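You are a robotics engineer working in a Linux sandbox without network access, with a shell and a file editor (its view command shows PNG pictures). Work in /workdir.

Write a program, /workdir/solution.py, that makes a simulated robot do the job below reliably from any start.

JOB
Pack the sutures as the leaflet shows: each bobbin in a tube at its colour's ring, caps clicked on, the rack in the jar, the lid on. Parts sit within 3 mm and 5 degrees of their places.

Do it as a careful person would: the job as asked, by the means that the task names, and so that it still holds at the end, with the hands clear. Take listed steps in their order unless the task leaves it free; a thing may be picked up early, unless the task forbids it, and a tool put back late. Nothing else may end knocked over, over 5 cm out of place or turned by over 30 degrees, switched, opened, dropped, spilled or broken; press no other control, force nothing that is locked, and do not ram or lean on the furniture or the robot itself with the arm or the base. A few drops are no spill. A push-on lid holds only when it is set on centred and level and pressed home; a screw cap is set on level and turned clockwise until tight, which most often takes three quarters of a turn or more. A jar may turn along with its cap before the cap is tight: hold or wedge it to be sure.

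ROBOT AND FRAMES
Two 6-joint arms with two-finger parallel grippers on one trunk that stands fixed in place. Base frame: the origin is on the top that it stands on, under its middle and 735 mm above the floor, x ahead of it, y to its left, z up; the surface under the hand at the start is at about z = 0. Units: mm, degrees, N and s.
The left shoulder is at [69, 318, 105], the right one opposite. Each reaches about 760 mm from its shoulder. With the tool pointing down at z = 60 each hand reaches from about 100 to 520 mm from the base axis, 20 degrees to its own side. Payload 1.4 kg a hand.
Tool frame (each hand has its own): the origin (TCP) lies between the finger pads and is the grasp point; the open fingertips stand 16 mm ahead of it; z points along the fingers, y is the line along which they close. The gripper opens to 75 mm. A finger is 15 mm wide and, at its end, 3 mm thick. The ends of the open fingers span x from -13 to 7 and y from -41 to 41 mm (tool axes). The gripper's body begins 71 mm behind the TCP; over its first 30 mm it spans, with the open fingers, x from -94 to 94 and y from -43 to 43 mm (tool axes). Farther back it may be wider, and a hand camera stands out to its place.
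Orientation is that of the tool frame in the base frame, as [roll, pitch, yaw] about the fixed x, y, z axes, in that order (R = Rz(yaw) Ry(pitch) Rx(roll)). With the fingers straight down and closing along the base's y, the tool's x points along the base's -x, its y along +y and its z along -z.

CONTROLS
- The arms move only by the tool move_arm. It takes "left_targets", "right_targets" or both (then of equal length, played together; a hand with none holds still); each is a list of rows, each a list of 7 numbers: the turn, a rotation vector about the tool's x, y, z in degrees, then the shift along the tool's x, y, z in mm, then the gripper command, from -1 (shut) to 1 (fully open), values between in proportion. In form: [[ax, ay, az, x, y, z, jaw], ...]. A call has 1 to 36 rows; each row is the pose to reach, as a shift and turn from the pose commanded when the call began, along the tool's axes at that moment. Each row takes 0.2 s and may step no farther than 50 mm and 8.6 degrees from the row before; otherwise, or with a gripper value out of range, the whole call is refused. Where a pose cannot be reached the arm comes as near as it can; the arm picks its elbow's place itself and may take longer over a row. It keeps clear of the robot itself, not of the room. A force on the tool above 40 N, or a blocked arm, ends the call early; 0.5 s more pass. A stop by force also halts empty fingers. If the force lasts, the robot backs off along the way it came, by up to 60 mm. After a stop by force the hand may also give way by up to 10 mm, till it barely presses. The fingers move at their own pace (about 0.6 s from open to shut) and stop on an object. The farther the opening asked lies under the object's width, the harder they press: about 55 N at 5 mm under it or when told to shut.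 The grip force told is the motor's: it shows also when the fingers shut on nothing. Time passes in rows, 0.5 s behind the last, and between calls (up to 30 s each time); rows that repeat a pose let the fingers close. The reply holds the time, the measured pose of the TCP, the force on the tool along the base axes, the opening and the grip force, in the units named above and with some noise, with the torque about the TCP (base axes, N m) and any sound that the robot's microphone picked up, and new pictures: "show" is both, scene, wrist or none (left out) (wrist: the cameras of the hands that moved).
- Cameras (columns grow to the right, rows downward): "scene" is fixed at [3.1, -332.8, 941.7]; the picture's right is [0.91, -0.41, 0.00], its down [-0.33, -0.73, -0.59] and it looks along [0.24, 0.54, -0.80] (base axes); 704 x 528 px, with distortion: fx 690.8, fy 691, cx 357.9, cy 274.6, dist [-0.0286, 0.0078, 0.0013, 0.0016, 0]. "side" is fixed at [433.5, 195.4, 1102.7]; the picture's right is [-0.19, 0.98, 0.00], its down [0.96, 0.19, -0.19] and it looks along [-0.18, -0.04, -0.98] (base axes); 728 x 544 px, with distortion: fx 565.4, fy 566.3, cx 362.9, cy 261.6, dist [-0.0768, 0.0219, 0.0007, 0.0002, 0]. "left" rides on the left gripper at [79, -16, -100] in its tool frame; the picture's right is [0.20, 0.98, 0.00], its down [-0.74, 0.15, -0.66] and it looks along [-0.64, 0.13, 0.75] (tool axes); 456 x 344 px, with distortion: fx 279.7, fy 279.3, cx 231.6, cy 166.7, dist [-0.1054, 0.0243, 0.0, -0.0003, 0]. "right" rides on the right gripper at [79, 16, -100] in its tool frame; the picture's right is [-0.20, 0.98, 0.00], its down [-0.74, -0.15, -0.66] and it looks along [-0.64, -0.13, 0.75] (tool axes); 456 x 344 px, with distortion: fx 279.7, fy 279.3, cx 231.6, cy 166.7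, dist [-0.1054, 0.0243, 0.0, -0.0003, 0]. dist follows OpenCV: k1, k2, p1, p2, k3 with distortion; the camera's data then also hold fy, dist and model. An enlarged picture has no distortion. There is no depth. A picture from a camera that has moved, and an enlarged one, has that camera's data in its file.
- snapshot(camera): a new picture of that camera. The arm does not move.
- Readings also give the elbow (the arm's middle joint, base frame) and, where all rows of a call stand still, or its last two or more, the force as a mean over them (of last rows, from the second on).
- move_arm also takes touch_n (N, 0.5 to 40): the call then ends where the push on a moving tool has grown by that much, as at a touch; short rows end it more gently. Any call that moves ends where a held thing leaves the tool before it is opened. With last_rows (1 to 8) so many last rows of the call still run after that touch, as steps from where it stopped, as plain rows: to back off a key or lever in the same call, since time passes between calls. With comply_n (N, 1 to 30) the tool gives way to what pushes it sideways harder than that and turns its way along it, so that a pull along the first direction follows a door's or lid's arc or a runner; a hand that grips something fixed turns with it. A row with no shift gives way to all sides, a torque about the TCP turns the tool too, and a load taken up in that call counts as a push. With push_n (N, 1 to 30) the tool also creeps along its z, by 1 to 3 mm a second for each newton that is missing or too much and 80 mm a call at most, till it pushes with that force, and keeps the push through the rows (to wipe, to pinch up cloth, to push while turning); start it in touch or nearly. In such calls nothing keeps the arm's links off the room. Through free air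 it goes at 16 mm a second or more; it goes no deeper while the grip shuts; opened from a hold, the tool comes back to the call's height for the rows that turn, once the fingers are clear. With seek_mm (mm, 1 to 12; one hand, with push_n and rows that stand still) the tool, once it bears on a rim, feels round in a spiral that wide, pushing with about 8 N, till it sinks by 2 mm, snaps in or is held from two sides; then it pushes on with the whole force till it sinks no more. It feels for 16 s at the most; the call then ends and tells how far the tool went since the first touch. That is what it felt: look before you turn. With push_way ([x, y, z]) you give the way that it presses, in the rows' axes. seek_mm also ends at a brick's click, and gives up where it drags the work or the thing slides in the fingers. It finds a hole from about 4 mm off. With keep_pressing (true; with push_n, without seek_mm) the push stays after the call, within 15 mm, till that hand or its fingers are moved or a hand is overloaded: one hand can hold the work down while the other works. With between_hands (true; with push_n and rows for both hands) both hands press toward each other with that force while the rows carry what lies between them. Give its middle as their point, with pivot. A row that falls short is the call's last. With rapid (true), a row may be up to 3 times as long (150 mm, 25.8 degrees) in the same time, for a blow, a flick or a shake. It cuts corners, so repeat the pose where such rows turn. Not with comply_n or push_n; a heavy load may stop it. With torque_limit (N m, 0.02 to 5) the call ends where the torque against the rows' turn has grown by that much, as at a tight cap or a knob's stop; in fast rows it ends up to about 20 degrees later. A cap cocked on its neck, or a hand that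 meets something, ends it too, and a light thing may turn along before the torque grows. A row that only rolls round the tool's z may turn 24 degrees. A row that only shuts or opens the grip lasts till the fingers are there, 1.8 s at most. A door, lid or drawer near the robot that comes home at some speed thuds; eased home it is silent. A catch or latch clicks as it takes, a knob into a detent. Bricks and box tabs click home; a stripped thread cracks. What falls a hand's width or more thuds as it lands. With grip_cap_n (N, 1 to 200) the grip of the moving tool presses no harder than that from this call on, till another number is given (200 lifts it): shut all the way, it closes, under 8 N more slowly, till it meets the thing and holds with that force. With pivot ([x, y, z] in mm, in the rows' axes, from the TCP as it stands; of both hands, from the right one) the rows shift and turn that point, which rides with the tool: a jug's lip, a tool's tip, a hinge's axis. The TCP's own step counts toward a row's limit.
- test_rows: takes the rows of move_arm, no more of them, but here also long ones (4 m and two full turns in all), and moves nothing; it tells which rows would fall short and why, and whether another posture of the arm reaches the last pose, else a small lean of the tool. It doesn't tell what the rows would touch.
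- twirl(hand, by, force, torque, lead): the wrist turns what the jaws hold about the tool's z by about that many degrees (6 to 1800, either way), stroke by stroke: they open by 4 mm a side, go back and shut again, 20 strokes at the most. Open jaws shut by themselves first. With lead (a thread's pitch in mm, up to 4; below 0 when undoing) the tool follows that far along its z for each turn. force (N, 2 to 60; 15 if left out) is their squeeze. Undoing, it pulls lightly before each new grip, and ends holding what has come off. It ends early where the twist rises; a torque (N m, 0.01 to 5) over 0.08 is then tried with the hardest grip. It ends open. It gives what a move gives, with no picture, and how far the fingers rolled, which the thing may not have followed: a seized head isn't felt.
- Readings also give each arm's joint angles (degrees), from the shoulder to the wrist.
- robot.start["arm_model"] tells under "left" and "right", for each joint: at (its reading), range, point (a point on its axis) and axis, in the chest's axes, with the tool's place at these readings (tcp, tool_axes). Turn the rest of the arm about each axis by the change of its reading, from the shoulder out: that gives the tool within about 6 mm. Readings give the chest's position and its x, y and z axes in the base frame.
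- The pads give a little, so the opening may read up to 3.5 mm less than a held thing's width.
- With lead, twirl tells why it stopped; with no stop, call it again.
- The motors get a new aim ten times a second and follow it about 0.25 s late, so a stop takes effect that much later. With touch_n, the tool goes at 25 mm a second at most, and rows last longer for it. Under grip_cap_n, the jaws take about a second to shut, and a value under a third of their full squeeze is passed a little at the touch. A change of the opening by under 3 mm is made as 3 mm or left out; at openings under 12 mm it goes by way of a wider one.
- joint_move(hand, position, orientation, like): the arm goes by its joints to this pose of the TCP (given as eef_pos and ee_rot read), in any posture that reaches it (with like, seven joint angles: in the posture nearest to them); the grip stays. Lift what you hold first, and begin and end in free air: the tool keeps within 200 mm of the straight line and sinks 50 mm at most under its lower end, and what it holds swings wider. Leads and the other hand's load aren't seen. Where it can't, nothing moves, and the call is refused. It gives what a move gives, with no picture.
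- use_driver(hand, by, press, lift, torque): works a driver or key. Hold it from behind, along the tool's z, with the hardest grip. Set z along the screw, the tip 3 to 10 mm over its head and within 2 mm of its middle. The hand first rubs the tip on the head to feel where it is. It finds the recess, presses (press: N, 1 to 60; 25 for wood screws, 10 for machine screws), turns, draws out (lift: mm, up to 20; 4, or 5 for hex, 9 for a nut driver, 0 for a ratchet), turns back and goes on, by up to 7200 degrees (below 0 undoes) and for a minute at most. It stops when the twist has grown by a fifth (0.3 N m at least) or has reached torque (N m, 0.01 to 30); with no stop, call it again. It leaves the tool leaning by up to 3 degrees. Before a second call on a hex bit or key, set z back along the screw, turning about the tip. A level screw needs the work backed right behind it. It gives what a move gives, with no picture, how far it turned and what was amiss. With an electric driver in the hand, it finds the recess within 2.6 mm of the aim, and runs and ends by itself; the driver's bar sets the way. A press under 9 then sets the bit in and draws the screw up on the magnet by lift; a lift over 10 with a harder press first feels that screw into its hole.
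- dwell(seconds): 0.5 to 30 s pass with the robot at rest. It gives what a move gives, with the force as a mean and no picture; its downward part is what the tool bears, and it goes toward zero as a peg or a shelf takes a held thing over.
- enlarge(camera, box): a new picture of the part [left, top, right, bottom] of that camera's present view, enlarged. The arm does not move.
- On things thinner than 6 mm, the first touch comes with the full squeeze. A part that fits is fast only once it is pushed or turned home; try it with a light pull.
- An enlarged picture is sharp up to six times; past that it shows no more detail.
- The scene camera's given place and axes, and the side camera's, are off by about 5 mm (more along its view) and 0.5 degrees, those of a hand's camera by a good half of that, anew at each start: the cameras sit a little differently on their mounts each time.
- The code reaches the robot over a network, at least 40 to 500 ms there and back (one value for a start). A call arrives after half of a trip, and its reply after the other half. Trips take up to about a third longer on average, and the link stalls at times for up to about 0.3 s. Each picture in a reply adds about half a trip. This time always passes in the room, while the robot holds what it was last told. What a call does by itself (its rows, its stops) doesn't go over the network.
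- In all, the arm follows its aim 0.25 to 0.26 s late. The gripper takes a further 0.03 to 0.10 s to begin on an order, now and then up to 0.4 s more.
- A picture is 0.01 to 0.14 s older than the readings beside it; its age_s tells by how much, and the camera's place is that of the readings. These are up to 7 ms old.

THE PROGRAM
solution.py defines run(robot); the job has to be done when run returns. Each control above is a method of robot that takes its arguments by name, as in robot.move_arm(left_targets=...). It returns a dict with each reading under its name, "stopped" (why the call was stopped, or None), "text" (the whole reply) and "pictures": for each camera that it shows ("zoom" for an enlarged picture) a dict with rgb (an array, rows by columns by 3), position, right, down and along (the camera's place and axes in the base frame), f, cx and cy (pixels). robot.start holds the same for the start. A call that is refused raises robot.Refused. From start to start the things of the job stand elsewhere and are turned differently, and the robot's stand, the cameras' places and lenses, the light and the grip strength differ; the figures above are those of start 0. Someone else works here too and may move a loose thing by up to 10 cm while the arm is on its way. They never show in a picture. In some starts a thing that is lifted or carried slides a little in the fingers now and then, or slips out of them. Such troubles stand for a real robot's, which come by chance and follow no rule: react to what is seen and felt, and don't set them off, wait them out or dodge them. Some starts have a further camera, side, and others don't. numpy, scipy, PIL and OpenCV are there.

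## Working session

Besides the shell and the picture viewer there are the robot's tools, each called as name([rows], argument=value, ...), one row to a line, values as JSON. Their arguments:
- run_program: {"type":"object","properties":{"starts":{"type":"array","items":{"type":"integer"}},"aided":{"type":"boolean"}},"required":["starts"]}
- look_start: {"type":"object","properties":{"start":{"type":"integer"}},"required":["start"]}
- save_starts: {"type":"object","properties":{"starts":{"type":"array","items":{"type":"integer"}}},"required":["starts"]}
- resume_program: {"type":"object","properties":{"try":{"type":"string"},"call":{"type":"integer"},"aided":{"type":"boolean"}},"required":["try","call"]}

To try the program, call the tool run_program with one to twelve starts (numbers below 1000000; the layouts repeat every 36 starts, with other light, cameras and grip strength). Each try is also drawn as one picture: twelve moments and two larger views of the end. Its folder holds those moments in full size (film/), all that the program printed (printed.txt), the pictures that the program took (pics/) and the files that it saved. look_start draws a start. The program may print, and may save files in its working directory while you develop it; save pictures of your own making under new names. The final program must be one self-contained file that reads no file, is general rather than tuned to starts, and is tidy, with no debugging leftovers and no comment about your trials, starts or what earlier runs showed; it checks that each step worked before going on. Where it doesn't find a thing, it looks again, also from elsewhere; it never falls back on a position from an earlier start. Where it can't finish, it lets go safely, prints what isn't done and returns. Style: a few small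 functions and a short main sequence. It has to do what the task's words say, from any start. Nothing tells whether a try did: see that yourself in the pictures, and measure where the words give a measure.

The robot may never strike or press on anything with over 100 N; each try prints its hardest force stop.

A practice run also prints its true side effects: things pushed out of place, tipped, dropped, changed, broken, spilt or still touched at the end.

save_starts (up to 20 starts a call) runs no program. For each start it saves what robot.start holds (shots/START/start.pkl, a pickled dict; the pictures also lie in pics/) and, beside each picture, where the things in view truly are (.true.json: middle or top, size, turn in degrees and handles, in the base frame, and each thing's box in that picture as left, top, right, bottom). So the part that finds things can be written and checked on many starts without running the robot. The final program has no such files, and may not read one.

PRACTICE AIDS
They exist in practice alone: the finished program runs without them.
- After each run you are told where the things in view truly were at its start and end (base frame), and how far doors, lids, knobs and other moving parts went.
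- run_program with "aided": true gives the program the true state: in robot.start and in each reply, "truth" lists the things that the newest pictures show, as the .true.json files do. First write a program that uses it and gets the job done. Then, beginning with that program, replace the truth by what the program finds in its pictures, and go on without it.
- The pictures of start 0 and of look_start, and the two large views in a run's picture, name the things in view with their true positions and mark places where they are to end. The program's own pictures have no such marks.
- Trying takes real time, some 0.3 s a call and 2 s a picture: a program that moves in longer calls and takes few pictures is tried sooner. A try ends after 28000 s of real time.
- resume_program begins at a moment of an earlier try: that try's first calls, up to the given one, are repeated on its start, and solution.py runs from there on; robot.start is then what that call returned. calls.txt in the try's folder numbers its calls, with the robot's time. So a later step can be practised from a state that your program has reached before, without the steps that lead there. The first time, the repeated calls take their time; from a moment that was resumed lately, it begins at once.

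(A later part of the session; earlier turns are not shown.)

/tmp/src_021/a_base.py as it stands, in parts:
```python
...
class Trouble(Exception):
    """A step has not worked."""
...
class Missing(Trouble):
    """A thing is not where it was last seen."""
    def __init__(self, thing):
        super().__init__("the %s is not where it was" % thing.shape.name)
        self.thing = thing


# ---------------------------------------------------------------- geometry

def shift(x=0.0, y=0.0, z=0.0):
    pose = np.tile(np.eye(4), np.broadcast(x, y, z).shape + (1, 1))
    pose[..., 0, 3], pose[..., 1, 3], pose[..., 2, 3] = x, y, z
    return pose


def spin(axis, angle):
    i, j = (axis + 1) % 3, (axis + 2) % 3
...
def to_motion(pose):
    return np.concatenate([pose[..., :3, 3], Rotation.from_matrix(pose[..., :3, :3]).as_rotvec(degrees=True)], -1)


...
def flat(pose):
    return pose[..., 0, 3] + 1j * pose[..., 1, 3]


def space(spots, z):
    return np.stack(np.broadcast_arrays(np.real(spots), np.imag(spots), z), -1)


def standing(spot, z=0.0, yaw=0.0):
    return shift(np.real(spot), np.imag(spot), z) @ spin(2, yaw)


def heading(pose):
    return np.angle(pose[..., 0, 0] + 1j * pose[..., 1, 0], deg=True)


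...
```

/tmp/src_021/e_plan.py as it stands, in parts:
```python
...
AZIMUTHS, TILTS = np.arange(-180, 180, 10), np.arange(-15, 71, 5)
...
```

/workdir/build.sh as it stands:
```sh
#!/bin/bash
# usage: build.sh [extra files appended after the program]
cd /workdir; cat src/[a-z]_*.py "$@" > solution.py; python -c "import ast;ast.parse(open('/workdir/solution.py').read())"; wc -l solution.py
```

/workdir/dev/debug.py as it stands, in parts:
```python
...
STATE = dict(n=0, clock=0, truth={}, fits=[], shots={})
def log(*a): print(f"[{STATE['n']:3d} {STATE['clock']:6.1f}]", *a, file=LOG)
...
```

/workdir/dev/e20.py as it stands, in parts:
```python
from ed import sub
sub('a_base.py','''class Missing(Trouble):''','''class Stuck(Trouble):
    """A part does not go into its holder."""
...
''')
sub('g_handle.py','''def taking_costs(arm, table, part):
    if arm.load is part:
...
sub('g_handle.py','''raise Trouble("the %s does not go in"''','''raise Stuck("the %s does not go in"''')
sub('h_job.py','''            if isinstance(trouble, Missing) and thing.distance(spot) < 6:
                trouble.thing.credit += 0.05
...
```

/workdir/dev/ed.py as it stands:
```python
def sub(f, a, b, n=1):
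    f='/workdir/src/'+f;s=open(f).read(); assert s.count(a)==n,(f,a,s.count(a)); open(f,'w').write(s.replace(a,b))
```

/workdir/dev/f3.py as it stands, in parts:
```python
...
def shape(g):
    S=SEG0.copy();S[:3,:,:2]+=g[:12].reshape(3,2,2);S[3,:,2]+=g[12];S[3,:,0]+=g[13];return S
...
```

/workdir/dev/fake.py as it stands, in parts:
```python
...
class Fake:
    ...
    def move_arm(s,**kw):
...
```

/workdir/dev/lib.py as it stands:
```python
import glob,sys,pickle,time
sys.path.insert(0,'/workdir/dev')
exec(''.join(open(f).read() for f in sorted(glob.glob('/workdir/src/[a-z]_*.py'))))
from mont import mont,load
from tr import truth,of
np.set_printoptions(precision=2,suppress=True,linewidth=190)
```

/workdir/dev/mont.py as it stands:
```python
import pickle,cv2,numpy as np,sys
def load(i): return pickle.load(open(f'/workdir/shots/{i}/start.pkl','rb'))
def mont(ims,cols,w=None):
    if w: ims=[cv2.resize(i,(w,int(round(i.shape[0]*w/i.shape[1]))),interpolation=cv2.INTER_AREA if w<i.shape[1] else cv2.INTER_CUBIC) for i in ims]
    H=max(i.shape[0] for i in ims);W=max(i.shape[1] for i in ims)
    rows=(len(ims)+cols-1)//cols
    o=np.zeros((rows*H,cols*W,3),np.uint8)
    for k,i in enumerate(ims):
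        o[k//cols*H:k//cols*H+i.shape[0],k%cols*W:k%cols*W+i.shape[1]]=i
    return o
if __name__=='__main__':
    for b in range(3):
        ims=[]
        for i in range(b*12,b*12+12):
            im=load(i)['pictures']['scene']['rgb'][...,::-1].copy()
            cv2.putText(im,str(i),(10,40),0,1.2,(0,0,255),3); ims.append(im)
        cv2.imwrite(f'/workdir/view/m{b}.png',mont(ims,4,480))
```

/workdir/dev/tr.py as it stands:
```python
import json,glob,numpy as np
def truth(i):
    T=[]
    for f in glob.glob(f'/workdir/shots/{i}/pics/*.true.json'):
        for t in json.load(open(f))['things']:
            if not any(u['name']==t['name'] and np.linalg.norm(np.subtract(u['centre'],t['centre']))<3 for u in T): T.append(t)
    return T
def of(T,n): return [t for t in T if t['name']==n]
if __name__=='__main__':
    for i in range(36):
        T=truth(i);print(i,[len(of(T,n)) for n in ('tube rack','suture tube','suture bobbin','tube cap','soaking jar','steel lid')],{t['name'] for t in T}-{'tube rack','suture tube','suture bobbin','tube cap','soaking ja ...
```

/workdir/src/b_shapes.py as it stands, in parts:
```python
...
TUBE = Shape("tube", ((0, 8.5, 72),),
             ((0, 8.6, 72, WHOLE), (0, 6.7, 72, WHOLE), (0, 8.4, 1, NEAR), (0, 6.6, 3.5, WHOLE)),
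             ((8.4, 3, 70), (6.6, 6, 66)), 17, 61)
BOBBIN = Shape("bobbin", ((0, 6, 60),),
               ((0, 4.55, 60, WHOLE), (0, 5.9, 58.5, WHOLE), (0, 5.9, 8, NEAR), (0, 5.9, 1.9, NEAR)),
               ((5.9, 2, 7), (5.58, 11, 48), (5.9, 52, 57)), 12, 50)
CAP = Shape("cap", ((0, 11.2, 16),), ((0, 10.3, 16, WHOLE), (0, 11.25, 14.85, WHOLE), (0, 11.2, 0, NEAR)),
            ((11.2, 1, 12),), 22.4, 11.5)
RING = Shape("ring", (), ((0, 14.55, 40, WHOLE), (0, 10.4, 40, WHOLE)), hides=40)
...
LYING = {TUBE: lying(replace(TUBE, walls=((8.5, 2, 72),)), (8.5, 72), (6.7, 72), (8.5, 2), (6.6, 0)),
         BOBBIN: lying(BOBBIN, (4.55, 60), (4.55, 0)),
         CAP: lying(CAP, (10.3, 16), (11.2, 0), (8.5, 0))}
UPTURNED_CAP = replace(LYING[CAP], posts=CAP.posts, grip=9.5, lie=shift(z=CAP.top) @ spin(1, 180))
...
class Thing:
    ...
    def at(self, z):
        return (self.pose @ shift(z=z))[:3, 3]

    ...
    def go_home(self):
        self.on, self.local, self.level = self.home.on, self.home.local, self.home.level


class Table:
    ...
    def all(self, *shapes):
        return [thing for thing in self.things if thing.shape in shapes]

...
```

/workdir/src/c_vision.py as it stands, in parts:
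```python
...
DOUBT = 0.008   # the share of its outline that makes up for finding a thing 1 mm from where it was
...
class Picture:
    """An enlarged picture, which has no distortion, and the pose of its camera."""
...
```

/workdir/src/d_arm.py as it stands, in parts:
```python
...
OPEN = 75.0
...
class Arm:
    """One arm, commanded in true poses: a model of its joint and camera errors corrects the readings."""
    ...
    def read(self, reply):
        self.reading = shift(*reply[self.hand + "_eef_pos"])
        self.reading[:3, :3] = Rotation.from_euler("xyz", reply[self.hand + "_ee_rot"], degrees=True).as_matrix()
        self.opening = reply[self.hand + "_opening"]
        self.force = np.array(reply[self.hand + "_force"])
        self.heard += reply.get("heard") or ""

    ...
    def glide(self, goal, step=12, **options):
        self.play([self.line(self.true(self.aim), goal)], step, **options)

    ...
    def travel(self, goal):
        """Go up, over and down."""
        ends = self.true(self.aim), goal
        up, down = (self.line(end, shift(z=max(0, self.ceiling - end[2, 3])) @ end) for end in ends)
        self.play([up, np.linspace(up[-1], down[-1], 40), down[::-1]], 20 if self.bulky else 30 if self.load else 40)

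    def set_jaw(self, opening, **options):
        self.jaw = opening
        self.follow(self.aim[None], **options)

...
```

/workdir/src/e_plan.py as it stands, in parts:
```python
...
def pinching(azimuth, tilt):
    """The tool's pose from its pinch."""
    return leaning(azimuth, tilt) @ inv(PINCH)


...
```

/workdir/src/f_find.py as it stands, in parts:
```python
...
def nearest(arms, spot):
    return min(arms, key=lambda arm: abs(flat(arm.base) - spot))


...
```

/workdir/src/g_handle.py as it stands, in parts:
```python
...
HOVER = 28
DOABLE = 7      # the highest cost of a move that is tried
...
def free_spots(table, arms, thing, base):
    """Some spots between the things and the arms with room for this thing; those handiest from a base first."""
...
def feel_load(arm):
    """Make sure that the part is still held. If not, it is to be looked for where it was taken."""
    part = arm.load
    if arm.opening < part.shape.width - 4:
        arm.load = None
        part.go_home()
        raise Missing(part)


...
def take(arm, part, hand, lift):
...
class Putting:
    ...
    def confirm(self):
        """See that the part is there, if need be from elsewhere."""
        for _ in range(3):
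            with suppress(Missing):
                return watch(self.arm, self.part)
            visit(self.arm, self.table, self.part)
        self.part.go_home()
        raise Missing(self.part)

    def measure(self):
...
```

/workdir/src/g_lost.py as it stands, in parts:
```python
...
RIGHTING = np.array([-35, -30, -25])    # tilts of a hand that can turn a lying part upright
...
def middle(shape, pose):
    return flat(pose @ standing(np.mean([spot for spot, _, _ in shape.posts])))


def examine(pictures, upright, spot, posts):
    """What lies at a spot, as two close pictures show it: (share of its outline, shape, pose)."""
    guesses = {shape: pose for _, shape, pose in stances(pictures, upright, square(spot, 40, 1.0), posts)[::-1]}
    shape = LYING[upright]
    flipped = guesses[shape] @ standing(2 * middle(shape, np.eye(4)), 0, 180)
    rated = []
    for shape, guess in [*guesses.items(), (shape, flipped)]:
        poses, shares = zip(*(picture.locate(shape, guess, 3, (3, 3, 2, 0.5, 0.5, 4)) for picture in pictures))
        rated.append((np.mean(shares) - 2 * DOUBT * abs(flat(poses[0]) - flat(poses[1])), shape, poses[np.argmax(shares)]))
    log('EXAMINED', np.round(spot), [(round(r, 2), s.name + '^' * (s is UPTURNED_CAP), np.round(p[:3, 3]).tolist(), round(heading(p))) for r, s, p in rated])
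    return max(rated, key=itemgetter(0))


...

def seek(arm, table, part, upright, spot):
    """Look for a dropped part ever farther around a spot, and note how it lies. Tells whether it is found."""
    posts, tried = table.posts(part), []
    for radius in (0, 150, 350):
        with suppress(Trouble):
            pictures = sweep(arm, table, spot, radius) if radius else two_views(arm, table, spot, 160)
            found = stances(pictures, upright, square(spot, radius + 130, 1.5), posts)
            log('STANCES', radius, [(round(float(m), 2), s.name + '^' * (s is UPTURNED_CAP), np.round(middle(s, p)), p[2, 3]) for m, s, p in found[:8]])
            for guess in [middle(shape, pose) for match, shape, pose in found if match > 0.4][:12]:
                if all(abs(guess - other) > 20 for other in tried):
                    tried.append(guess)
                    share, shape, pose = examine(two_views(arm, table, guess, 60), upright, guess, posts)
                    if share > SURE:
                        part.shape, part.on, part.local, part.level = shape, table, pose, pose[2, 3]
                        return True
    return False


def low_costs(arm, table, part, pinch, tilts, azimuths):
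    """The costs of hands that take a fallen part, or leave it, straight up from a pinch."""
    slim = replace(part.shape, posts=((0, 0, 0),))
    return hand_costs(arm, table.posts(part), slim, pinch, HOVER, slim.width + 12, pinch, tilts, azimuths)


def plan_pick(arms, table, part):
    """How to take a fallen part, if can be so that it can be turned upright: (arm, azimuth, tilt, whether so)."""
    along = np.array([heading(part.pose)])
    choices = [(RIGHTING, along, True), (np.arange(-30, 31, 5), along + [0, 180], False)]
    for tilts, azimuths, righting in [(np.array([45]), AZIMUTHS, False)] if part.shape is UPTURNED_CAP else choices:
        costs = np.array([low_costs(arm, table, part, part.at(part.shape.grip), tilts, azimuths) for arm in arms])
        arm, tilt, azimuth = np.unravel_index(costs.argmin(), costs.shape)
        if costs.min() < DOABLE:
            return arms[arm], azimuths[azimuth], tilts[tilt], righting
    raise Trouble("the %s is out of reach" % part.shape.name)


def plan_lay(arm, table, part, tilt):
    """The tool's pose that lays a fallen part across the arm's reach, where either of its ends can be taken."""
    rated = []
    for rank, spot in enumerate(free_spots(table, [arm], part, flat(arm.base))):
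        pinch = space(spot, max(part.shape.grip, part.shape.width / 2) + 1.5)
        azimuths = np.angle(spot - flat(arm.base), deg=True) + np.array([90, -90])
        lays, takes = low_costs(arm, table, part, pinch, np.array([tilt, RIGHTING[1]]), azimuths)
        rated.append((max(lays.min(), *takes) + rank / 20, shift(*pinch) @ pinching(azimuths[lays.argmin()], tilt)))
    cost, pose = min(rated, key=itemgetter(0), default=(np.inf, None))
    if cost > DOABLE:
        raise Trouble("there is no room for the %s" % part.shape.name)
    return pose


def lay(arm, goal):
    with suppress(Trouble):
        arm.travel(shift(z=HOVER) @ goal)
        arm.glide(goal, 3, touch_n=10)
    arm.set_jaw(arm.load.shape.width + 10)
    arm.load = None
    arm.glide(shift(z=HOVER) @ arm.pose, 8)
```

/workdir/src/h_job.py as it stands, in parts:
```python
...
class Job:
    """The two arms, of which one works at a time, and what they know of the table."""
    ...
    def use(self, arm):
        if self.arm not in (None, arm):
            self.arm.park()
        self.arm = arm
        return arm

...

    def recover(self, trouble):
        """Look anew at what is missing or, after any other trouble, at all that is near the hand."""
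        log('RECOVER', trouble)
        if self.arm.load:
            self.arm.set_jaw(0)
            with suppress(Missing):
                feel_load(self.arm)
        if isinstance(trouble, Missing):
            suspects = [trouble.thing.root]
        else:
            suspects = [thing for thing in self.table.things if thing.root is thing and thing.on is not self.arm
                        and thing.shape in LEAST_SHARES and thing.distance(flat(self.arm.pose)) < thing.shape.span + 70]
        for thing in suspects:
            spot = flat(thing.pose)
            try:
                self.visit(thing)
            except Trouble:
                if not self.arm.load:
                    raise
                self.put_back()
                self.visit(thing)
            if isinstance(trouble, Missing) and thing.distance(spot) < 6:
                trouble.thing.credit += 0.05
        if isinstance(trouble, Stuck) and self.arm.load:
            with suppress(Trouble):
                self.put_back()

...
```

```bash
cd /workdir; cat dev/x_drop.py; cat dev/y4.py; cat dev/fake.py | head -120
```

```text
# dev only: drop parts in mid-carry and see where they land
RNG = np.random.default_rng(5)
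def drop_test(job):
    table, arm = job.table, job.use(nearest(job.arms, flat(job.table.all(RACK)[0].pose)))
    rack = table.all(RACK)[0]
    for shape, count in ((TUBE, 3), (BOBBIN, 4), (CAP, 5)):
        for part, ring in list(zip(table.all(shape), table.all(RING)))[:count]:
            try:
                costs = taking_costs(arm, table, part)
                if costs.min() > 7: continue
                t, a = np.unravel_index(costs.argmin(), costs.shape)
                take(arm, part, HANDS[t, a], HOVER + 5)
                spot = flat(part.pose) + RNG.uniform(0, 0.7) * (flat(rack.pose) - flat(part.pose))
                spot = flat(arm.base) + abs(spot - flat(arm.base)) * np.exp(1j * np.angle(spot - flat(arm.base)))
                goal = shift(*space(spot, arm.ceiling)) @ leaning(np.angle(spot - flat(arm.base), deg=True), TILTS[t])
                arm.travel(goal)
                log('DROP', shape.name, 'from', np.round(part.pose[:3, 3]))
                arm.set_jaw(40); arm.load = None; table.things.remove(part)
                job.robot.dwell(seconds=3)
                p = view(arm, table, space(spot, 0), 300, 400)
                log('LANDED', [(t['name'][-6:], t['centre'], t.get('tilt'), t.get('yaw')) for t in p.shot and STATE['truth'] if t['name'].endswith(shape.name) and (t['centre'][2] < 30 and shape is not CAP or shape is CAP and (t['centre'][2] != 12 or t.get('tilt')) or t.get('tilt', 0) > 3)])
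            except Trouble as e:
                log('SKIP', e)
    STATE['posts'] = table.posts()
    STATE['sweep'] = [p.shot['id'] for p in sweep(arm, table, flat(rack.pose), 430)]
    seen = {}
    for i in STATE['sweep']:
        for t in STATE['shots'][i]['truth'] or []:
            if t['name'].endswith(('tube', 'bobbin', 'cap')): seen[t['name'], round(t['centre'][0] / 5), round(t['centre'][1] / 5)] = t
    STATE['final'] = list(seen.values())
    STATE['close'] = []
    for t in seen.values():
        if t.get('tilt', 0) > 20 or t['name'].endswith('cap') and t['centre'][2] < 10:
            log('FINAL', t)
            for tilt in (10, -15):
                with suppress(Trouble):
                    STATE['close'].append((view(arm, table, np.array(t['centre']), 70, 260 if tilt > 0 else 400, tilt).shot['id'], t))
STEPS = (STEPS[0], ('drop', drop_test))
from lib import *
from dataclasses import dataclass
@dataclass(frozen=True, eq=False)
class Fallen(Shape):
    upright: Shape = None
    form: Shape = None
    lie: np.ndarray = None
    def outline(self, eye):
        points, directions = self.form.outline(transform(inv(self.lie), eye[None])[0])
        return transform(self.lie, points), directions @ self.lie[:3, :3].T
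def lying(shape, form):
    r=shape.width/2
    posts=tuple((x-shape.grip,r,2*r) for x in np.linspace(r,shape.top-r,6))
    return Fallen('lying '+shape.name,posts,width=shape.width,grip=r+2,upright=shape,form=form,lie=shift(z=r)@spin(1,90)@shift(z=-shape.grip))
def score_map2(picture, shape, z, grid, yaw=0, size=40):
    score = np.zeros(grid.shape, np.float32)
    for row, column in product(range(0, len(grid), size), repeat=2):
        patch = np.s_[row:row + size, column:column + size]
        middle, spots = grid[patch].mean(), grid[patch]
        if picture.shows(picture.project(space(spots[::13, ::13], z + shape.top / 2))).any():
            matches = picture.match(shape, standing(middle, z, yaw), space((spots.ravel() - middle)/polar(yaw), 0))
            score[patch] = matches.reshape(spots.shape)
    return score
def state(s,run='024'): return pickle.load(open(f'../runs/{run}_start{s}/state.pkl','rb'))
def pic(S,i):
    sh=dict(S['shots'][i]);sh['rgb']=cv2.imdecode(sh['rgb'],1);return Picture(sh,S['cams'][i])
def draw(p,items,size=300,half=None):
    im=np.ascontiguousarray(p.shot['rgb'][...,::-1]);k=3;im=cv2.resize(im,None,fx=k,fy=k,interpolation=cv2.INTER_CUBIC)
    for shape,pose in items:
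        _,at,_=p.trace(shape,pose)
        for a in at: cv2.circle(im,(int(a.real*k+k/2),int(a.imag*k+k/2)),1,(255,0,255),-1)
    c=at.mean()*k;h=int(half or max(abs(at*k-c).max()*1.3,40))
    im=cv2.getRectSubPix(im,(2*h,2*h),(float(c.real),float(c.imag)));return cv2.resize(im,(size,size),interpolation=cv2.INTER_AREA)
def sheet(ims,cols):
    ims=list(ims)
    while len(ims)%cols: ims.append(0*ims[0])
    cv2.imwrite('/workdir/view/a.png',np.vstack([np.hstack(ims[k:k+cols]) for k in range(0,len(ims),cols)]))
if __name__=='__main__':
  ims=[]
  for s in (205,3,24):
    S=state(s);P=[pic(S,i) for i in S['sweep']]
    rack=[p for p in S['posts'] if p[1]==47][0][0];grid=square(rack,350,1.5)
    t0=time.time()
    sc=np.array([score_map2(p,CAP,2,grid) for p in P]);m=maximum_filter(sc,(1,3,3));score=np.sort(m,0)[-2:].mean(0)
    print(s,time.time()-t0)
    for _ in range(10):
        b=score.argmax();sp=grid.flat[b];k=m.reshape(len(P),-1)[:,b].argmax()
        im=draw(P[k],[(CAP,standing(sp,2))],180);cv2.putText(im,f'{score.flat[b]:.2f} {sp:.0f}',(2,14),0,.45,(0,255,255),1);ims.append(im)
        score[abs(grid-sp)<20]=0
  sheet(ims,10)
# logic test without pictures: a perfect robot, fits that agree with the model
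from p1 import *
import lib,os,json
G=lib.__dict__
OUT=[]
def log(*a):
    if a[0] in('MOVE','RECOVER'): OUT.append(a)
G['log']=log
class Fake:
    class Refused(Exception): pass
    def __init__(s,S): s.start=S;s.calls=0
    def move_arm(s,**kw):
        h='left' if 'left_targets' in kw else 'right';rows=np.array(kw[h+'_targets']);arm=s.job.both[h=='right'];s.calls+=1
        P=np.array([np.eye(4)]+[to_pose(np.r_[r[3:6],r[:3]]) for r in rows]);d=to_motion(inv(P[:-1])@P[1:])
        assert len(rows)<=36 and norm(d[:,:3],axis=1).max()<50 and norm(d[:,3:],axis=1).max()<8.6,(norm(d[:,:3],axis=1).max(),norm(d[:,3:],axis=1).max())
        poses=np.array([arm.true(arm.aim@p) for p in P[1:]]);posts=s.job.table.posts(arm.load or s.part)
        room=hand_room(poses,(arm.load.shape.width if arm.load else arm.jaw),posts).min()
        if room<0 : s.bad.append(('hand',s.part and s.part.shape.name,round(room,1)))
        if arm.load and len(rows)>9 and 'touch_n' not in kw:
            foot=(poses@arm.load.local)[:,:3,3];r=clearance(foot[:,None],0,posts+[0,arm.load.shape.span,0]).min()
            if r<3 and foot[:,2].max()>140: s.bad.append(('load',arm.load.shape.name,round(r,1)))
        end=arm.aim@P[-1];w=(rows[-1,6]+1)*37.5
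        if w==0: w=s.part.shape.width-1
        return {h+'_eef_pos':end[:3,3],h+'_ee_rot':Rotation.from_matrix(end[:3,:3]).as_euler('xyz',degrees=True),h+'_opening':w,h+'_force':[0,0,0],'stopped':None,'heard':'snap'}
class Pic:
    def fit(s,shape,start,*a): return start,.9
    locate=fit
    def colour(s,p): s.__class__.k=(getattr(s,'k',0)+1)%6;return np.array([[90,90,90],[200,80,80],[80,200,80],[80,80,200],[200,200,80],[130,100,70.]])[s.k]
Arm.look=lambda s,*a:Pic()
_take=take
def take2(arm,part,*a): arm.robot.part=part;_take(arm,part,*a)
G['take']=take2
_measure=Putting.measure
def measure2(s):
    if s.part.shape is FULL_RACK and s.seat is not TRIM: s.part.pose=shift(2,1)@s.part.pose
    _measure(s)
Putting.measure=measure2
def make(i):
    tab,rack,arm,arms=world(i);rob=Fake(load(i));job=Job(rob);rob.job=job;job.table=tab;rob.bad=[];rob.part=None
    tr=tab.all(TRAY)[0];tab.things.remove(tab.all(CAP)[0]);jar=tab.all(JAR)[0]
    d=np.angle(flat(jar.pose)-flat(rack.pose),deg=True);tr.pose=standing(flat(tr.pose)+50*polar(d-20),0,d)
    t=json.load(open('trays.json')).get(str(i%36))
    if t: tr.pose=standing(complex(*t[:2]),0,t[2])
    for s in GRID: tab.add(CAP,tr,standing(s,4))
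    for s in HOLES: tab.add(RING,rack,standing(s))
    job.arm=nearest(job.both,flat(rack.pose));job.arms=list(dict.fromkeys([job.arm,nearest(job.both,flat(jar.pose))]))
    for a in job.both: a.park()
    rob.bad=[]
    return job
if __name__=='__main__':
  rng=np.random.default_rng(int(os.environ.get('SEED',0)))
  for i in map(int,sys.argv[1:]):
    t0=time.time();job=make(i);OUT.clear();note=''
    if os.environ.get('MOVE'):
        for _ in range(99):
            th=job.table.all([RACK,RACK,JAR,LID][rng.integers(4)])[0];sp=flat(th.pose)+100*polar(rng.uniform(0,360))
            if clearance(space(sp,0)[None,None],th.shape.span+5,job.table.posts(th)[1:])>0: break
        th.pose=standing(sp,0,heading(th.pose));note=f'{th.shape.name}->{sp:.0f}'
    try:
        for name,step in STEPS[1:]: step(job)
    except Trouble as e: note+=f' FAIL {name}: {e}'
    job.withdraw()
    print(i,note,job.robot.calls,round(time.time()-t0),'s',[' '.join(map(str,o[1:9])) for o in OUT if o[0]=='RECOVER' or o[4]=='spot' or o[6]>3.6 or o[4]=='jar'],job.robot.bad[:5],flush=True)
```

```bash
cd /workdir/dev; cat > /tmp/e1.py <<'EOF'
from ed import sub
sub('a_base.py', '''        self.thing = thing


# ------''', '''        self.thing = thing


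class Lost(Missing):
    """A part has left the hand over a spot, and not for its holder."""

    def __init__(self, thing, spot):
        super().__init__(thing)
        self.spot = spot


# ------''')
sub('g_handle.py', '''    """Make sure that the part is still held. If not, it is to be looked for where it was taken."""
    part = arm.load
    if arm.opening < part.shape.width - 4:
        arm.load = None
        part.go_home()
        raise Missing(part)
''', '''    """Make sure that the part is still held. If not, it counts as back where it was taken till it is found."""
    part = arm.load
    if arm.opening < part.shape.width - 4:
        arm.load = None
        part.go_home()
        raise Lost(part, flat(arm.pose))
''')
sub('g_handle.py', '''        self.part.go_home()
        raise Missing(self.part)
''', '''        self.part.go_home()
        raise Lost(self.part, flat(self.holder.pose))
''')
s=open('../src/g_lost.py').read()
i=s.index('def plan_pick')
s=s[:i]+'''def plan_lay(arm, table, part, tilt):
    """The tool's pose that lays a fallen part across the arm's reach, where either of its ends can be taken."""
    rated = []
    for rank, spot in enumerate(free_spots(table, [arm], part, flat(arm.base))):
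        pinch = space(spot, max(part.shape.grip, part.shape.width / 2) + 1.5)
        azimuths = np.angle(spot - flat(arm.base), deg=True) + np.array([90, -90])
        lays, takes = low_costs(arm, table, part, pinch, np.array([tilt, RIGHTING[1]]), azimuths)
        rated.append((max(lays.min(), *takes) + rank / 20, shift(*pinch) @ pinching(azimuths[lays.argmin()], tilt)))
    cost, pose = min(rated, key=itemgetter(0), default=(np.inf, None))
    if cost > DOABLE:
        raise Trouble("there is no room for the %s" % part.shape.name)
    return pose


def plan_pick(arms, table, part):
    """How to take a fallen part: arm, azimuth, tilt and, unless that can turn it upright, where to lay it first."""
    along = np.array([heading(part.pose)])
    choices = [(RIGHTING, along), (np.arange(-30, 31, 5), along + [0, 180])]
    for tilts, azimuths in [(np.array([45]), AZIMUTHS)] if part.shape is UPTURNED_CAP else choices:
        costs = np.array([low_costs(arm, table, part, part.at(part.shape.grip), tilts, azimuths) for arm in arms])
        arm, tilt, azimuth = np.unravel_index(costs.argmin(), costs.shape)
        arm, tilt, azimuth = arms[arm], tilts[tilt], azimuths[azimuth]
        log('PICK', part.shape.name, 'cost', round(costs.min(), 2), 'tilt', tilt, 'az', round(azimuth))
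        if costs.min() < DOABLE:
            laying = RIGHTING[0] if part.shape is UPTURNED_CAP else tilt
            return arm, azimuth, tilt, None if tilts is RIGHTING else plan_lay(arm, table, part, laying)
    raise Trouble("the %s is out of reach" % part.shape.name)
'''
s=s.replace('''        rated.append((np.mean(shares) - 2 * DOUBT * abs(flat(poses[0]) - flat(poses[1])), shape, poses[np.argmax(shares)]))
''','''        apart = abs(flat(poses[0]) - flat(poses[1]))
        rated.append((np.mean(shares) - 2 * DOUBT * apart, shape, poses[np.argmax(shares)]))
''')
s=s.replace('''np.mean([spot for spot, _, _ in shape.posts])))''','''np.mean([spot for spot, _, _ in shape.posts])))''')
open('../src/g_lost.py','w').write(s)
sub('h_job.py', '''    def recover(self, trouble):
        """Look anew at what is missing or, after any other trouble, at all that is near the hand."""
        log('RECOVER', trouble)
        if self.arm.load:
            self.arm.set_jaw(0)
            with suppress(Missing):
                feel_load(self.arm)
        if isinstance(trouble, Missing):
''', '''    def retrieve(self, part, spot):
        """Find a dropped part. One that has fallen over is taken so that it can be turned upright."""
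        upright, home = part.shape, part.home
        for _ in range(6):
            if not seek(self.use(nearest(self.arms, spot)), self.table, part, spot) or part.shape is upright:
                return
            arm, azimuth, tilt, laid = plan_pick(self.arms, self.table, part)
            with suppress(Trouble):
                take(self.use(arm), part, pinching(azimuth, tilt), HOVER)
                if laid is None:
                    part.pose = standing(flat(part.pose), part.pose[2, 3], azimuth) @ part.shape.lie
                    part.shape, part.home = upright, home
                    return
                arm.travel(shift(z=HOVER) @ laid)
                arm.glide(laid, 3, touch_n=10)
            arm.set_jaw(upright.width + 12)
            arm.load, spot, part.shape, part.home = None, flat(arm.pose), upright, home
            part.go_home()
        raise Trouble("the fallen %s cannot be taken" % upright.name)

    def recover(self, trouble):
        """Look anew at what is missing or, after any other trouble, at all that is near the hand."""
        log('RECOVER', trouble)
        try:
            if self.arm.load:
                self.arm.set_jaw(0)
                feel_load(self.arm)
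        except Lost as loss:
            trouble = loss
        if isinstance(trouble, Lost) and trouble.thing.shape in LYING:
            return self.retrieve(trouble.thing, trouble.spot)
        if isinstance(trouble, Missing):
''')
sub('g_lost.py', '''def seek(arm, table, part, upright, spot):
    """Look for a dropped part ever farther around a spot, and note how it lies. Tells whether it is found."""
    posts, tried = table.posts(part), []
''', '''def seek(arm, table, part, spot):
    """Look for a dropped part ever farther around a spot, and note how it lies. Tells whether it is found."""
    upright, posts, tried = part.shape, table.posts(part), []
    arm.jaw = OPEN
''')
EOF
python /tmp/e1.py; cd ..; ./build.sh dev/debug.py; cat dev/lib.py | head -30; cat > dev/x_slip.py <<'EOF'


# dev only: let small parts go in mid-carry, and carry on without those that cannot be got back
SLIP = dict(rng=None, left={}, armed=False)
_follow = Arm.follow
def follow(arm, poses, **options):
    part = arm.load
    if SLIP['rng'] is None: SLIP['rng'] = np.random.default_rng(int(abs(arm.robot.start['left_eef_pos'][0]) * 10) + 1)
    rng = SLIP['rng']
    if part and part.shape in LYING and len(poses) > 12 and SLIP['left'].setdefault(part.shape, 3) and not getattr(part, 'slipped', 0) and rng.random() < 0.7:
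        SLIP['left'][part.shape] -= 1; part.slipped = 1
        k = int(rng.uniform(0.25, 0.8) * len(poses))
        motions = to_motion(inv(arm.aim) @ poses[:k + 2])
        rows = [[*m[3:], *m[:3], -1 if i < k - 1 else 2 * (part.shape.width + 8) / OPEN - 1] for i, m in enumerate(motions.tolist())]
        arm.read(arm.robot.move_arm(**{arm.hand + '_targets': rows})); arm.aim = poses[k + 1]
        log('FORCED DROP', part.shape.name, np.round(part.pose[:3, 3]))
        raise Trouble('forced drop')
    return _follow(arm, poses, **options)
Arm.follow = follow
def odd():
    return [(t['name'][-6:], t['centre'], t.get('tilt'), t.get('yaw')) for t in STATE['truth'] if t['name'].endswith(('tube', 'bobbin', 'cap')) and (t.get('tilt', 0) > 5 or t['name'].endswith('cap') or round(t['centre'][2]) not in (35, 40, 41, 42, 43, 45))]
_examine = examine
def examine(*a):
    log('TRUE', odd()); return _examine(*a)
_retrieve = Job.retrieve
class Gone(Exception): pass
def retrieve(job, part, spot):
    upright = part.shape
    try:
        _retrieve(job, part, spot)
        how = 'held' if job.arm.load else 'standing' if part.on is job.table else 'NOT FOUND'
    except Trouble as e: how = f'FAILED {e}'
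    log('RETRIEVED', upright.name, how); print(upright.name, how, end='; ')
    if how[0] in 'NF':
        gone = Gone(); gone.part = part; raise gone
Job.retrieve = retrieve
_join = Job.join
def join(job, pairs):
    while pairs:
        try: return _join(job, pairs)
        except Gone as gone:
            if gone.part.shape in LYING: job.table.things.remove(gone.part)
            done = lambda p, h: p is gone.part or p.on.shape in (RING, TUBE) if isinstance(p.on, Thing) else p is gone.part
            full = lambda p, h: any(t.on is h and t.shape is p.shape for t in job.table.things)
            pairs = [(p, h) for p, h in pairs if not done(p, h) and not full(p, h)]
Job.join = join
def place_bobbins(job):
    job.join([(b, t) for b, t in product(job.table.all(BOBBIN), job.table.all(TUBE)) if b.colour == t.on.colour])
STEPS = STEPS[:5]
EOF
```

```text
1696 solution.py
import glob,sys,pickle,time
sys.path.insert(0,'/workdir/dev')
exec(''.join(open(f).read() for f in sorted(glob.glob('/workdir/src/[a-z]_*.py'))))
from mont import mont,load
from tr import truth,of
np.set_printoptions(precision=2,suppress=True,linewidth=190)Traceback (most recent call last):
  File "/tmp/e1.py", line 1, in <module>
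    from ed import sub
ModuleNotFoundError: No module named 'ed'
```

```bash
cd /workdir/dev; PYTHONPATH=. python /tmp/e1.py; cd ..; ./build.sh dev/debug.py; cd dev; cat > z1.py <<'EOF'
# offline check of seek's parts on the drop experiment's pictures
from lib import *
import lib
lib.log=lambda *a: print(*a)
def state(s,run='024'): return pickle.load(open(f'../runs/{run}_start{s}/state.pkl','rb'))
def pic(S,i):
    sh=dict(S['shots'][i]);sh['rgb']=cv2.imdecode(sh['rgb'],1);return Picture(sh,S['cams'][i])
for s in (205,3,24):
    S=state(s);C=S['close']
    for (i,t),(j,u) in zip(C,C[1:]):
        if t is u:
            up={'be':TUBE,'in':BOBBIN,'ap':CAP}[t['name'][-2:]];t0=time.time()
            print(t['name'],t['centre'],t.get('tilt'),t.get('yaw'))
            r=examine([pic(S,i),pic(S,j)],up,complex(*t['centre'][:2])+8,S['posts']);print('   ->',r[1].name,np.round(middle(r[1],r[2])),round(time.time()-t0,1),'s')
EOF
python z1.py
```

```text
1722 solution.py
suture bobbin [397.0, 330.0, 6.0] 90 -30.0
EXAMINED (405+330j) [(np.float64(0.33), 'bobbin', [382.0, 292.0, 1.0], 0), (np.float64(0.77), 'fallen bobbin', [408.0, 349.0, 0.0], 60), (np.float64(0.78), 'fallen bobbin', [388.0, 315.0, 0.0], -120)]
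   -> fallen bobbin (398+332j) 1.5 s
suture bobbin [264.0, 337.0, 6.0] 90 -80.0
EXAMINED (272+337j) [(np.float64(0.77), 'fallen bobbin', [285.0, 342.0, 0.0], 10), (np.float64(0.31), 'bobbin', [243.0, 334.0, 1.0], 0), (np.float64(0.77), 'fallen bobbin', [245.0, 335.0, 0.0], -170)]
   -> fallen bobbin (265+338j) 1.4 s
suture tube [384.0, 249.0, 9.0] 90 -171.0
EXAMINED (392+249j) [(np.float64(0.47), 'fallen tube', [382.0, 273.0, 1.0], 99), (np.float64(0.6), 'tube', [373.0, 226.0, -1.0], 0), (np.float64(0.56), 'fallen tube', [389.0, 225.0, 0.0], -81)]
   -> tube (373+226j) 2.0 s
suture bobbin [356.0, 301.0, 6.0] 90 -112.0
EXAMINED (364+301j) [(np.float64(0.72), 'fallen bobbin', [339.0, 309.0, -0.0], 158), (np.float64(0.31), 'bobbin', [361.0, 300.0, 1.0], 0), (np.float64(0.72), 'fallen bobbin', [376.0, 294.0, -0.0], -22)]
   -> fallen bobbin (358+301j) 1.4 s
suture bobbin [290.0, 263.0, 6.0] 90 28.0
EXAMINED (298+263j) [(np.float64(0.78), 'fallen bobbin', [282.0, 279.0, 0.0], 118), (np.float64(0.23), 'bobbin', [322.0, 223.0, 26.0], 0), (np.float64(0.78), 'fallen bobbin', [300.0, 244.0, 0.0], -62)]
   -> fallen bobbin (291+261j) 1.4 s
suture tube [395.0, 262.0, 9.0] 90 11.0
EXAMINED (403+262j) [(np.float64(0.7), 'fallen tube', [391.0, 284.0, 1.0], 101), (np.float64(0.11), 'tube', [407.0, 281.0, 1.0], 0), (np.float64(0.52), 'fallen tube', [400.0, 237.0, 1.0], -79)]
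   -> fallen tube (396+260j) 1.9 s
suture bobbin [173.0, 354.0, 6.0] 90 89.0
EXAMINED (181+354j) [(np.float64(0.33), 'bobbin', [217.0, 349.0, 27.0], 0), (np.float64(0.63), 'fallen bobbin', [194.0, 354.0, -0.0], -1), (np.float64(0.59), 'fallen bobbin', [154.0, 354.0, -0.0], 179)]
   -> fallen bobbin (174+354j) 1.4 s
suture tube [313.0, 132.0, 8.0] 90 -54.0
EXAMINED (321+132j) [(np.float64(0.3), 'fallen tube', [298.0, 104.0, 2.0], 127), (np.float64(0.21), 'tube', [316.0, 161.0, 1.0], 0), (np.float64(0.32), 'fallen tube', [327.0, 64.0, 1.0], -54)]
   -> fallen tube (312+84j) 1.9 s
suture bobbin [314.0, 405.0, 6.0] 90 -135.0
EXAMINED (322+405j) [(np.float64(0.64), 'fallen bobbin', [302.0, 419.0, -0.0], 135), (np.float64(0.22), 'bobbin', [297.0, 428.0, 26.0], 0), (np.float64(0.65), 'fallen bobbin', [331.0, 391.0, -0.0], -45)]
   -> fallen bobbin (316+405j) 1.3 s
suture bobbin [259.0, -153.0, 6.0] 90 14.0
EXAMINED (267-153j) [(np.float64(0.77), 'fallen bobbin', [254.0, -134.0, -1.0], 104), (np.float64(0.39), 'bobbin', [264.0, -177.0, 2.0], 0), (np.float64(0.78), 'fallen bobbin', [264.0, -173.0, -1.0], -76)]
   -> fallen bobbin (259-153j) 1.4 s
suture bobbin [292.0, -169.0, 6.0] 90 -130.0
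EXAMINED (300-169j) [(np.float64(0.72), 'fallen bobbin', [276.0, -158.0, -1.0], 140), (np.float64(0.29), 'bobbin', [299.0, -181.0, 27.0], 0), (np.float64(0.71), 'fallen bobbin', [307.0, -183.0, -1.0], -40)]
   -> fallen bobbin (292-170j) 1.4 s
suture tube [393.0, -110.0, 9.0] 90 141.0
EXAMINED (401-110j) [(np.float64(0.73), 'fallen tube', [408.0, -92.0, 1.0], 51), (np.float64(0.25), 'tube', [421.0, -139.0, 1.0], 0), (np.float64(0.65), 'fallen tube', [378.0, -127.0, 1.0], -129)]
   -> fallen tube (392-111j) 2.0 s
suture tube [297.0, -142.0, 9.0] 90 -135.0
EXAMINED (305-142j) [(np.float64(0.74), 'fallen tube', [279.0, -125.0, 0.0], 135), (np.float64(0.25), 'tube', [294.0, -139.0, 27.0], 0), (np.float64(0.63), 'fallen tube', [313.0, -159.0, 1.0], -45)]
   -> fallen tube (297-142j) 1.9 s
suture bobbin [253.0, -243.0, 6.0] 90 98.0
EXAMINED (261-243j) [(np.float64(0.65), 'fallen bobbin', [273.0, -241.0, -0.0], 9), (np.float64(0.32), 'bobbin', [231.0, -245.0, 2.0], 0), (np.float64(0.66), 'fallen bobbin', [233.0, -247.0, -0.0], -171)]
   -> fallen bobbin (253-244j) 1.4 s
suture tube [389.0, -179.0, 9.0] 90 80.0
EXAMINED (397-179j) [(np.float64(0.24), 'tube', [383.0, -217.0, 27.0], 0), (np.float64(0.57), 'fallen tube', [366.0, -175.0, 1.0], 171), (np.float64(0.72), 'fallen tube', [413.0, -183.0, 2.0], -9)]
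   -> fallen tube (389-178j) 1.9 s
suture bobbin [232.0, -141.0, 6.0] 90 31.0
EXAMINED (240-141j) [(np.float64(0.81), 'fallen bobbin', [254.0, -134.0, -0.0], 104), (np.float64(0.51), 'bobbin', [265.0, -175.0, 1.0], 0), (np.float64(0.81), 'fallen bobbin', [264.0, -173.0, -1.0], -76)]
   -> fallen bobbin (259-153j) 1.3 s
```

```bash
cd /workdir; ./build.sh dev/debug.py dev/x_slip.py
```

```text
1771 solution.py
```

run_program(starts=[205,3,24,8], aided=true)

```text
start 205: the program ran to its end; ended at 1361 s after 551 calls; force stops 0; side effects: none; picture: runs/025_start205/film.png
truly, at the start (base frame, mm): tube rack middle [292.0, 187.0, 59.0], turned -91.0 degrees; suture tube middle [458.0, 480.0, 41.0], turned -2.0 degrees; suture bobbin middle [243.0, 432.0, 35.0], turned -32.0 degrees; suture tube middle [456.0, 440.0, 41.0], turned -2.0 degrees; suture bobbin middle [307.0, 534.0, 35.0], turned -32.0 degrees; suture tube middle [455.0, 400.0, 41.0], turned -2.0 degrees; suture bobbin middle [200.0, 365.0, 35.0], turned -32.0 degrees; suture tube middle [453.0, 360.0, 41.0], turned -2.0 degrees; suture bobbin middle [286.0, 500.0, 35.0], turned -32.0 degrees; suture tube middle [452.0, 320.0, 41.0], turned -2.0 degrees; suture bobbin middle [222.0, 398.0, 35.0], turned -32.0 degrees; suture tube middle [450.0, 280.0, 41.0], turned -2.0 degrees; suture bobbin middle [264.0, 466.0, 35.0], turned -32.0 degrees; soaking jar middle [482.0, -116.0, 67.0], turned -28.0 degrees; steel lid middle [431.0, 81.0, 19.0], turned 5.0 degrees; tube cap middle [252.0, 39.0, 12.0], turned -17.0 degrees
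truly, at the end (base frame, mm): tube rack middle [289.0, 189.0, 59.0], turned -91.0 degrees; suture tube middle [257.0, 189.0, 40.0], turned -36.0 degrees; suture bobbin middle [242.0, 432.0, 35.0], turned -32.0 degrees; suture tube middle [273.0, 161.0, 40.0], turned -3.0 degrees; suture bobbin middle [305.0, 533.0, 35.0], turned 174.0 degrees; suture tube middle [274.0, 217.0, 40.0], turned 145.0 degrees; suture bobbin middle [200.0, 364.0, 35.0], turned -32.0 degrees; suture tube middle [305.0, 216.0, 40.0], turned 129.0 degrees; suture bobbin middle [321.0, 188.0, 38.0], turned -171.0 degrees; suture tube middle [489.0, 330.0, 27.0], turned 30.0 degrees; suture bobbin middle [304.0, 216.0, 38.0], turned -154.0 degrees; suture tube middle [321.0, 188.0, 40.0], turned 28.0 degrees; suture bobbin middle [263.0, 466.0, 35.0], turned -32.0 degrees; soaking jar middle [482.0, -116.0, 67.0], turned -28.0 degrees; steel lid middle [431.0, 81.0, 19.0], turned 5.0 degrees; tube cap middle [252.0, 39.0, 12.0], turned -17.0 degrees
tube held; tube FAILED the fallen tube is out of reach; tube held; bobbin standing; bobbin held; Stopped: the tube is not where it was. Not done: the bobbins in the tubes, the caps on the tubes.

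start 3: the program ran to its end; ended at 2065 s after 810 calls; force stops 1, the hardest at 40 N; side effects: none; picture: runs/025_start3/film.png
truly, at the start (base frame, mm): tube rack middle [277.0, 181.0, 59.0], turned -86.0 degrees; suture tube middle [465.0, 349.0, 41.0], turned -1.0 degrees; suture bobbin middle [246.0, 396.0, 35.0], turned 16.0 degrees; suture tube middle [464.0, 309.0, 41.0], turned -1.0 degrees; suture bobbin middle [212.0, 511.0, 35.0], turned 16.0 degrees; suture tube middle [463.0, 269.0, 41.0], turned -1.0 degrees; suture bobbin middle [268.0, 319.0, 35.0], turned 16.0 degrees; suture tube middle [462.0, 229.0, 41.0], turned -1.0 degrees; suture bobbin middle [223.0, 473.0, 35.0], turned 16.0 degrees; suture tube middle [461.0, 189.0, 41.0], turned -1.0 degrees; suture bobbin middle [257.0, 357.0, 35.0], turned 16.0 degrees; suture tube middle [460.0, 149.0, 41.0], turned -1.0 degrees; suture bobbin middle [235.0, 434.0, 35.0], turned 16.0 degrees; soaking jar middle [473.0, -152.0, 67.0], turned -108.0 degrees; steel lid middle [439.0, 40.0, 19.0], turned -3.0 degrees; tube cap middle [203.0, 24.0, 12.0], turned 19.0 degrees
truly, at the end (base frame, mm): tube rack middle [276.0, 182.0, 59.0], turned -87.0 degrees; suture tube middle [331.0, 192.0, 9.0], turned 10.0 degrees; suture bobbin middle [253.0, 251.0, 12.0], turned 28.0 degrees; suture tube middle [293.0, 156.0, 40.0], turned -15.0 degrees; suture bobbin middle [212.0, 511.0, 35.0], turned 16.0 degrees; suture tube middle [469.0, 248.0, 36.0], turned 71.0 degrees; suture bobbin middle [319.0, 189.0, 21.0], turned 76.0 degrees; suture tube middle [290.0, 210.0, 40.0], turned -80.0 degrees; suture bobbin middle [224.0, 472.0, 35.0], turned 16.0 degrees; suture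 tube middle [258.0, 208.0, 40.0], turned -72.0 degrees; suture bobbin middle [290.0, 210.0, 38.0], turned -32.0 degrees; suture tube middle [244.0, 180.0, 40.0], turned 35.0 degrees; suture bobbin middle [100.0, 398.0, 6.0], turned 27.0 degrees; soaking jar middle [473.0, -152.0, 67.0], turned -108.0 degrees; steel lid middle [439.0, 40.0, 19.0], turned -3.0 degrees; tube cap middle [244.0, 180.0, 73.0], turned -43.0 degrees
tube FAILED the fallen tube is out of reach; tube FAILED there is no room for the fallen tube; bobbin FAILED the fallen bobbin is out of reach; bobbin FAILED the fallen bobbin is out of reach; bobbin FAILED the fallen bobbin is out of reach; cap standing; cap standing; cap standing;

start 24: the program ran to its end; ended at 996 s after 460 calls; force stops 0; side effects: none; picture: runs/025_start24/film.png
truly, at the start (base frame, mm): tube rack middle [356.0, -237.0, 59.0], turned -45.0 degrees; suture tube middle [229.0, 90.0, 41.0], turned 27.0 degrees; suture bobbin middle [161.0, -194.0, 35.0], turned 29.0 degrees; suture tube middle [247.0, 55.0, 41.0], turned 27.0 degrees; suture bobbin middle [103.0, -89.0, 35.0], turned 29.0 degrees; suture tube middle [265.0, 19.0, 41.0], turned 27.0 degrees; suture bobbin middle [200.0, -264.0, 35.0], turned 29.0 degrees; suture tube middle [283.0, -17.0, 41.0], turned 27.0 degrees; suture bobbin middle [122.0, -124.0, 35.0], turned 29.0 degrees; suture tube middle [301.0, -53.0, 41.0], turned 27.0 degrees; suture bobbin middle [180.0, -229.0, 35.0], turned 29.0 degrees; suture tube middle [319.0, -88.0, 41.0], turned 27.0 degrees; suture bobbin middle [141.0, -159.0, 35.0], turned 29.0 degrees; soaking jar middle [583.0, -330.0, 67.0], turned 28.0 degrees; steel lid middle [466.0,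 -120.0, 19.0], turned 137.0 degrees; tube cap middle [362.0, -422.0, 12.0], turned 65.0 degrees
truly, at the end (base frame, mm): tube rack middle [355.0, -238.0, 59.0], turned -45.0 degrees; suture tube middle [324.0, -230.0, 40.0], turned 4.0 degrees; suture bobbin middle [189.0, -211.0, 32.0], turned -61.0 degrees; suture tube middle [332.0, -261.0, 40.0], turned -11.0 degrees; suture bobbin middle [103.0, -89.0, 35.0], turned 29.0 degrees; suture tube middle [369.0, 77.0, 9.0], turned -164.0 degrees; suture bobbin middle [200.0, -264.0, 35.0], turned 29.0 degrees; suture tube middle [363.0, -269.0, 40.0], turned 77.0 degrees; suture bobbin middle [122.0, -124.0, 35.0], turned 29.0 degrees; suture tube middle [346.0, -208.0, 40.0], turned -78.0 degrees; suture bobbin middle [180.0, -229.0, 35.0], turned 16.0 degrees; suture tube middle [364.0, -58.0, 22.0], turned 17.0 degrees; suture bobbin middle [141.0, -159.0, 35.0], turned 29.0 degrees; soaking jar middle [583.0, -330.0, 67.0], turned 28.0 degrees; steel lid middle [466.0, -120.0, 19.0], turned 137.0 degrees; tube cap middle [362.0, -422.0, 12.0], turned 65.0 degrees
tube FAILED the fallen tube is out of reach; tube FAILED the fallen tube is out of reach; bobbin standing; bobbin FAILED there is no room for the fallen bobbin; Stopped: the fingers have missed the bobbin. Not done: the bobbins in the tubes, the caps on the tubes.

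start 8: the program ran to its end; ended at 1252 s after 505 calls; force stops 0; side effects: none; picture: runs/025_start8/film.png
truly, at the start (base frame, mm): tube rack middle [246.0, 201.0, 59.0], turned 94.0 degrees; suture tube middle [466.0, 429.0, 41.0], turned -12.0 degrees; suture bobbin middle [225.0, 433.0, 35.0], turned -28.0 degrees; suture tube middle [458.0, 390.0, 41.0], turned -12.0 degrees; suture bobbin middle [283.0, 538.0, 35.0], turned -28.0 degrees; suture tube middle [449.0, 351.0, 41.0], turned -12.0 degrees; suture bobbin middle [187.0, 362.0, 35.0], turned -28.0 degrees; suture tube middle [441.0, 312.0, 41.0], turned -12.0 degrees; suture bobbin middle [263.0, 503.0, 35.0], turned -28.0 degrees; suture tube middle [433.0, 273.0, 41.0], turned -12.0 degrees; suture bobbin middle [206.0, 397.0, 35.0], turned -28.0 degrees; suture tube middle [425.0, 233.0, 41.0], turned -12.0 degrees; suture bobbin middle [244.0, 468.0, 35.0], turned -28.0 degrees; soaking jar middle [423.0, -141.0, 67.0], turned 87.0 degrees; steel lid middle [433.0, 115.0, 19.0], turned 2.0 degrees; tube cap middle [198.0, 78.0, 12.0], turned -30.0 degrees
truly, at the end (base frame, mm): tube rack middle [245.0, 202.0, 59.0], turned 94.0 degrees; suture tube middle [227.0, 228.0, 40.0], turned -102.0 degrees; suture bobbin middle [276.0, 204.0, 38.0], turned 63.0 degrees; suture tube middle [259.0, 231.0, 40.0], turned -132.0 degrees; suture bobbin middle [283.0, 538.0, 35.0], turned -28.0 degrees; suture tube middle [507.0, 329.0, 9.0], turned -2.0 degrees; suture bobbin middle [227.0, 229.0, 38.0], turned -146.0 degrees; suture tube middle [276.0, 204.0, 40.0], turned 29.0 degrees; suture bobbin middle [264.0, 503.0, 35.0], turned -28.0 degrees; suture tube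 middle [231.0, 174.0, 40.0], turned -170.0 degrees; suture bobbin middle [202.0, 326.0, 6.0], turned -26.0 degrees; suture tube middle [330.0, 129.0, 9.0], turned 135.0 degrees; suture bobbin middle [244.0, 468.0, 35.0], turned -28.0 degrees; soaking jar middle [423.0, -141.0, 67.0], turned 87.0 degrees; steel lid middle [433.0, 115.0, 19.0], turned 2.0 degrees; tube cap middle [198.0, 78.0, 12.0], turned -30.0 degrees
tube FAILED there is no room for the fallen tube; tube FAILED there is no room for the fallen tube; tube held; bobbin held; Stopped: forced drop. Not done: the bobbins in the tubes, the caps on the tubes.
```

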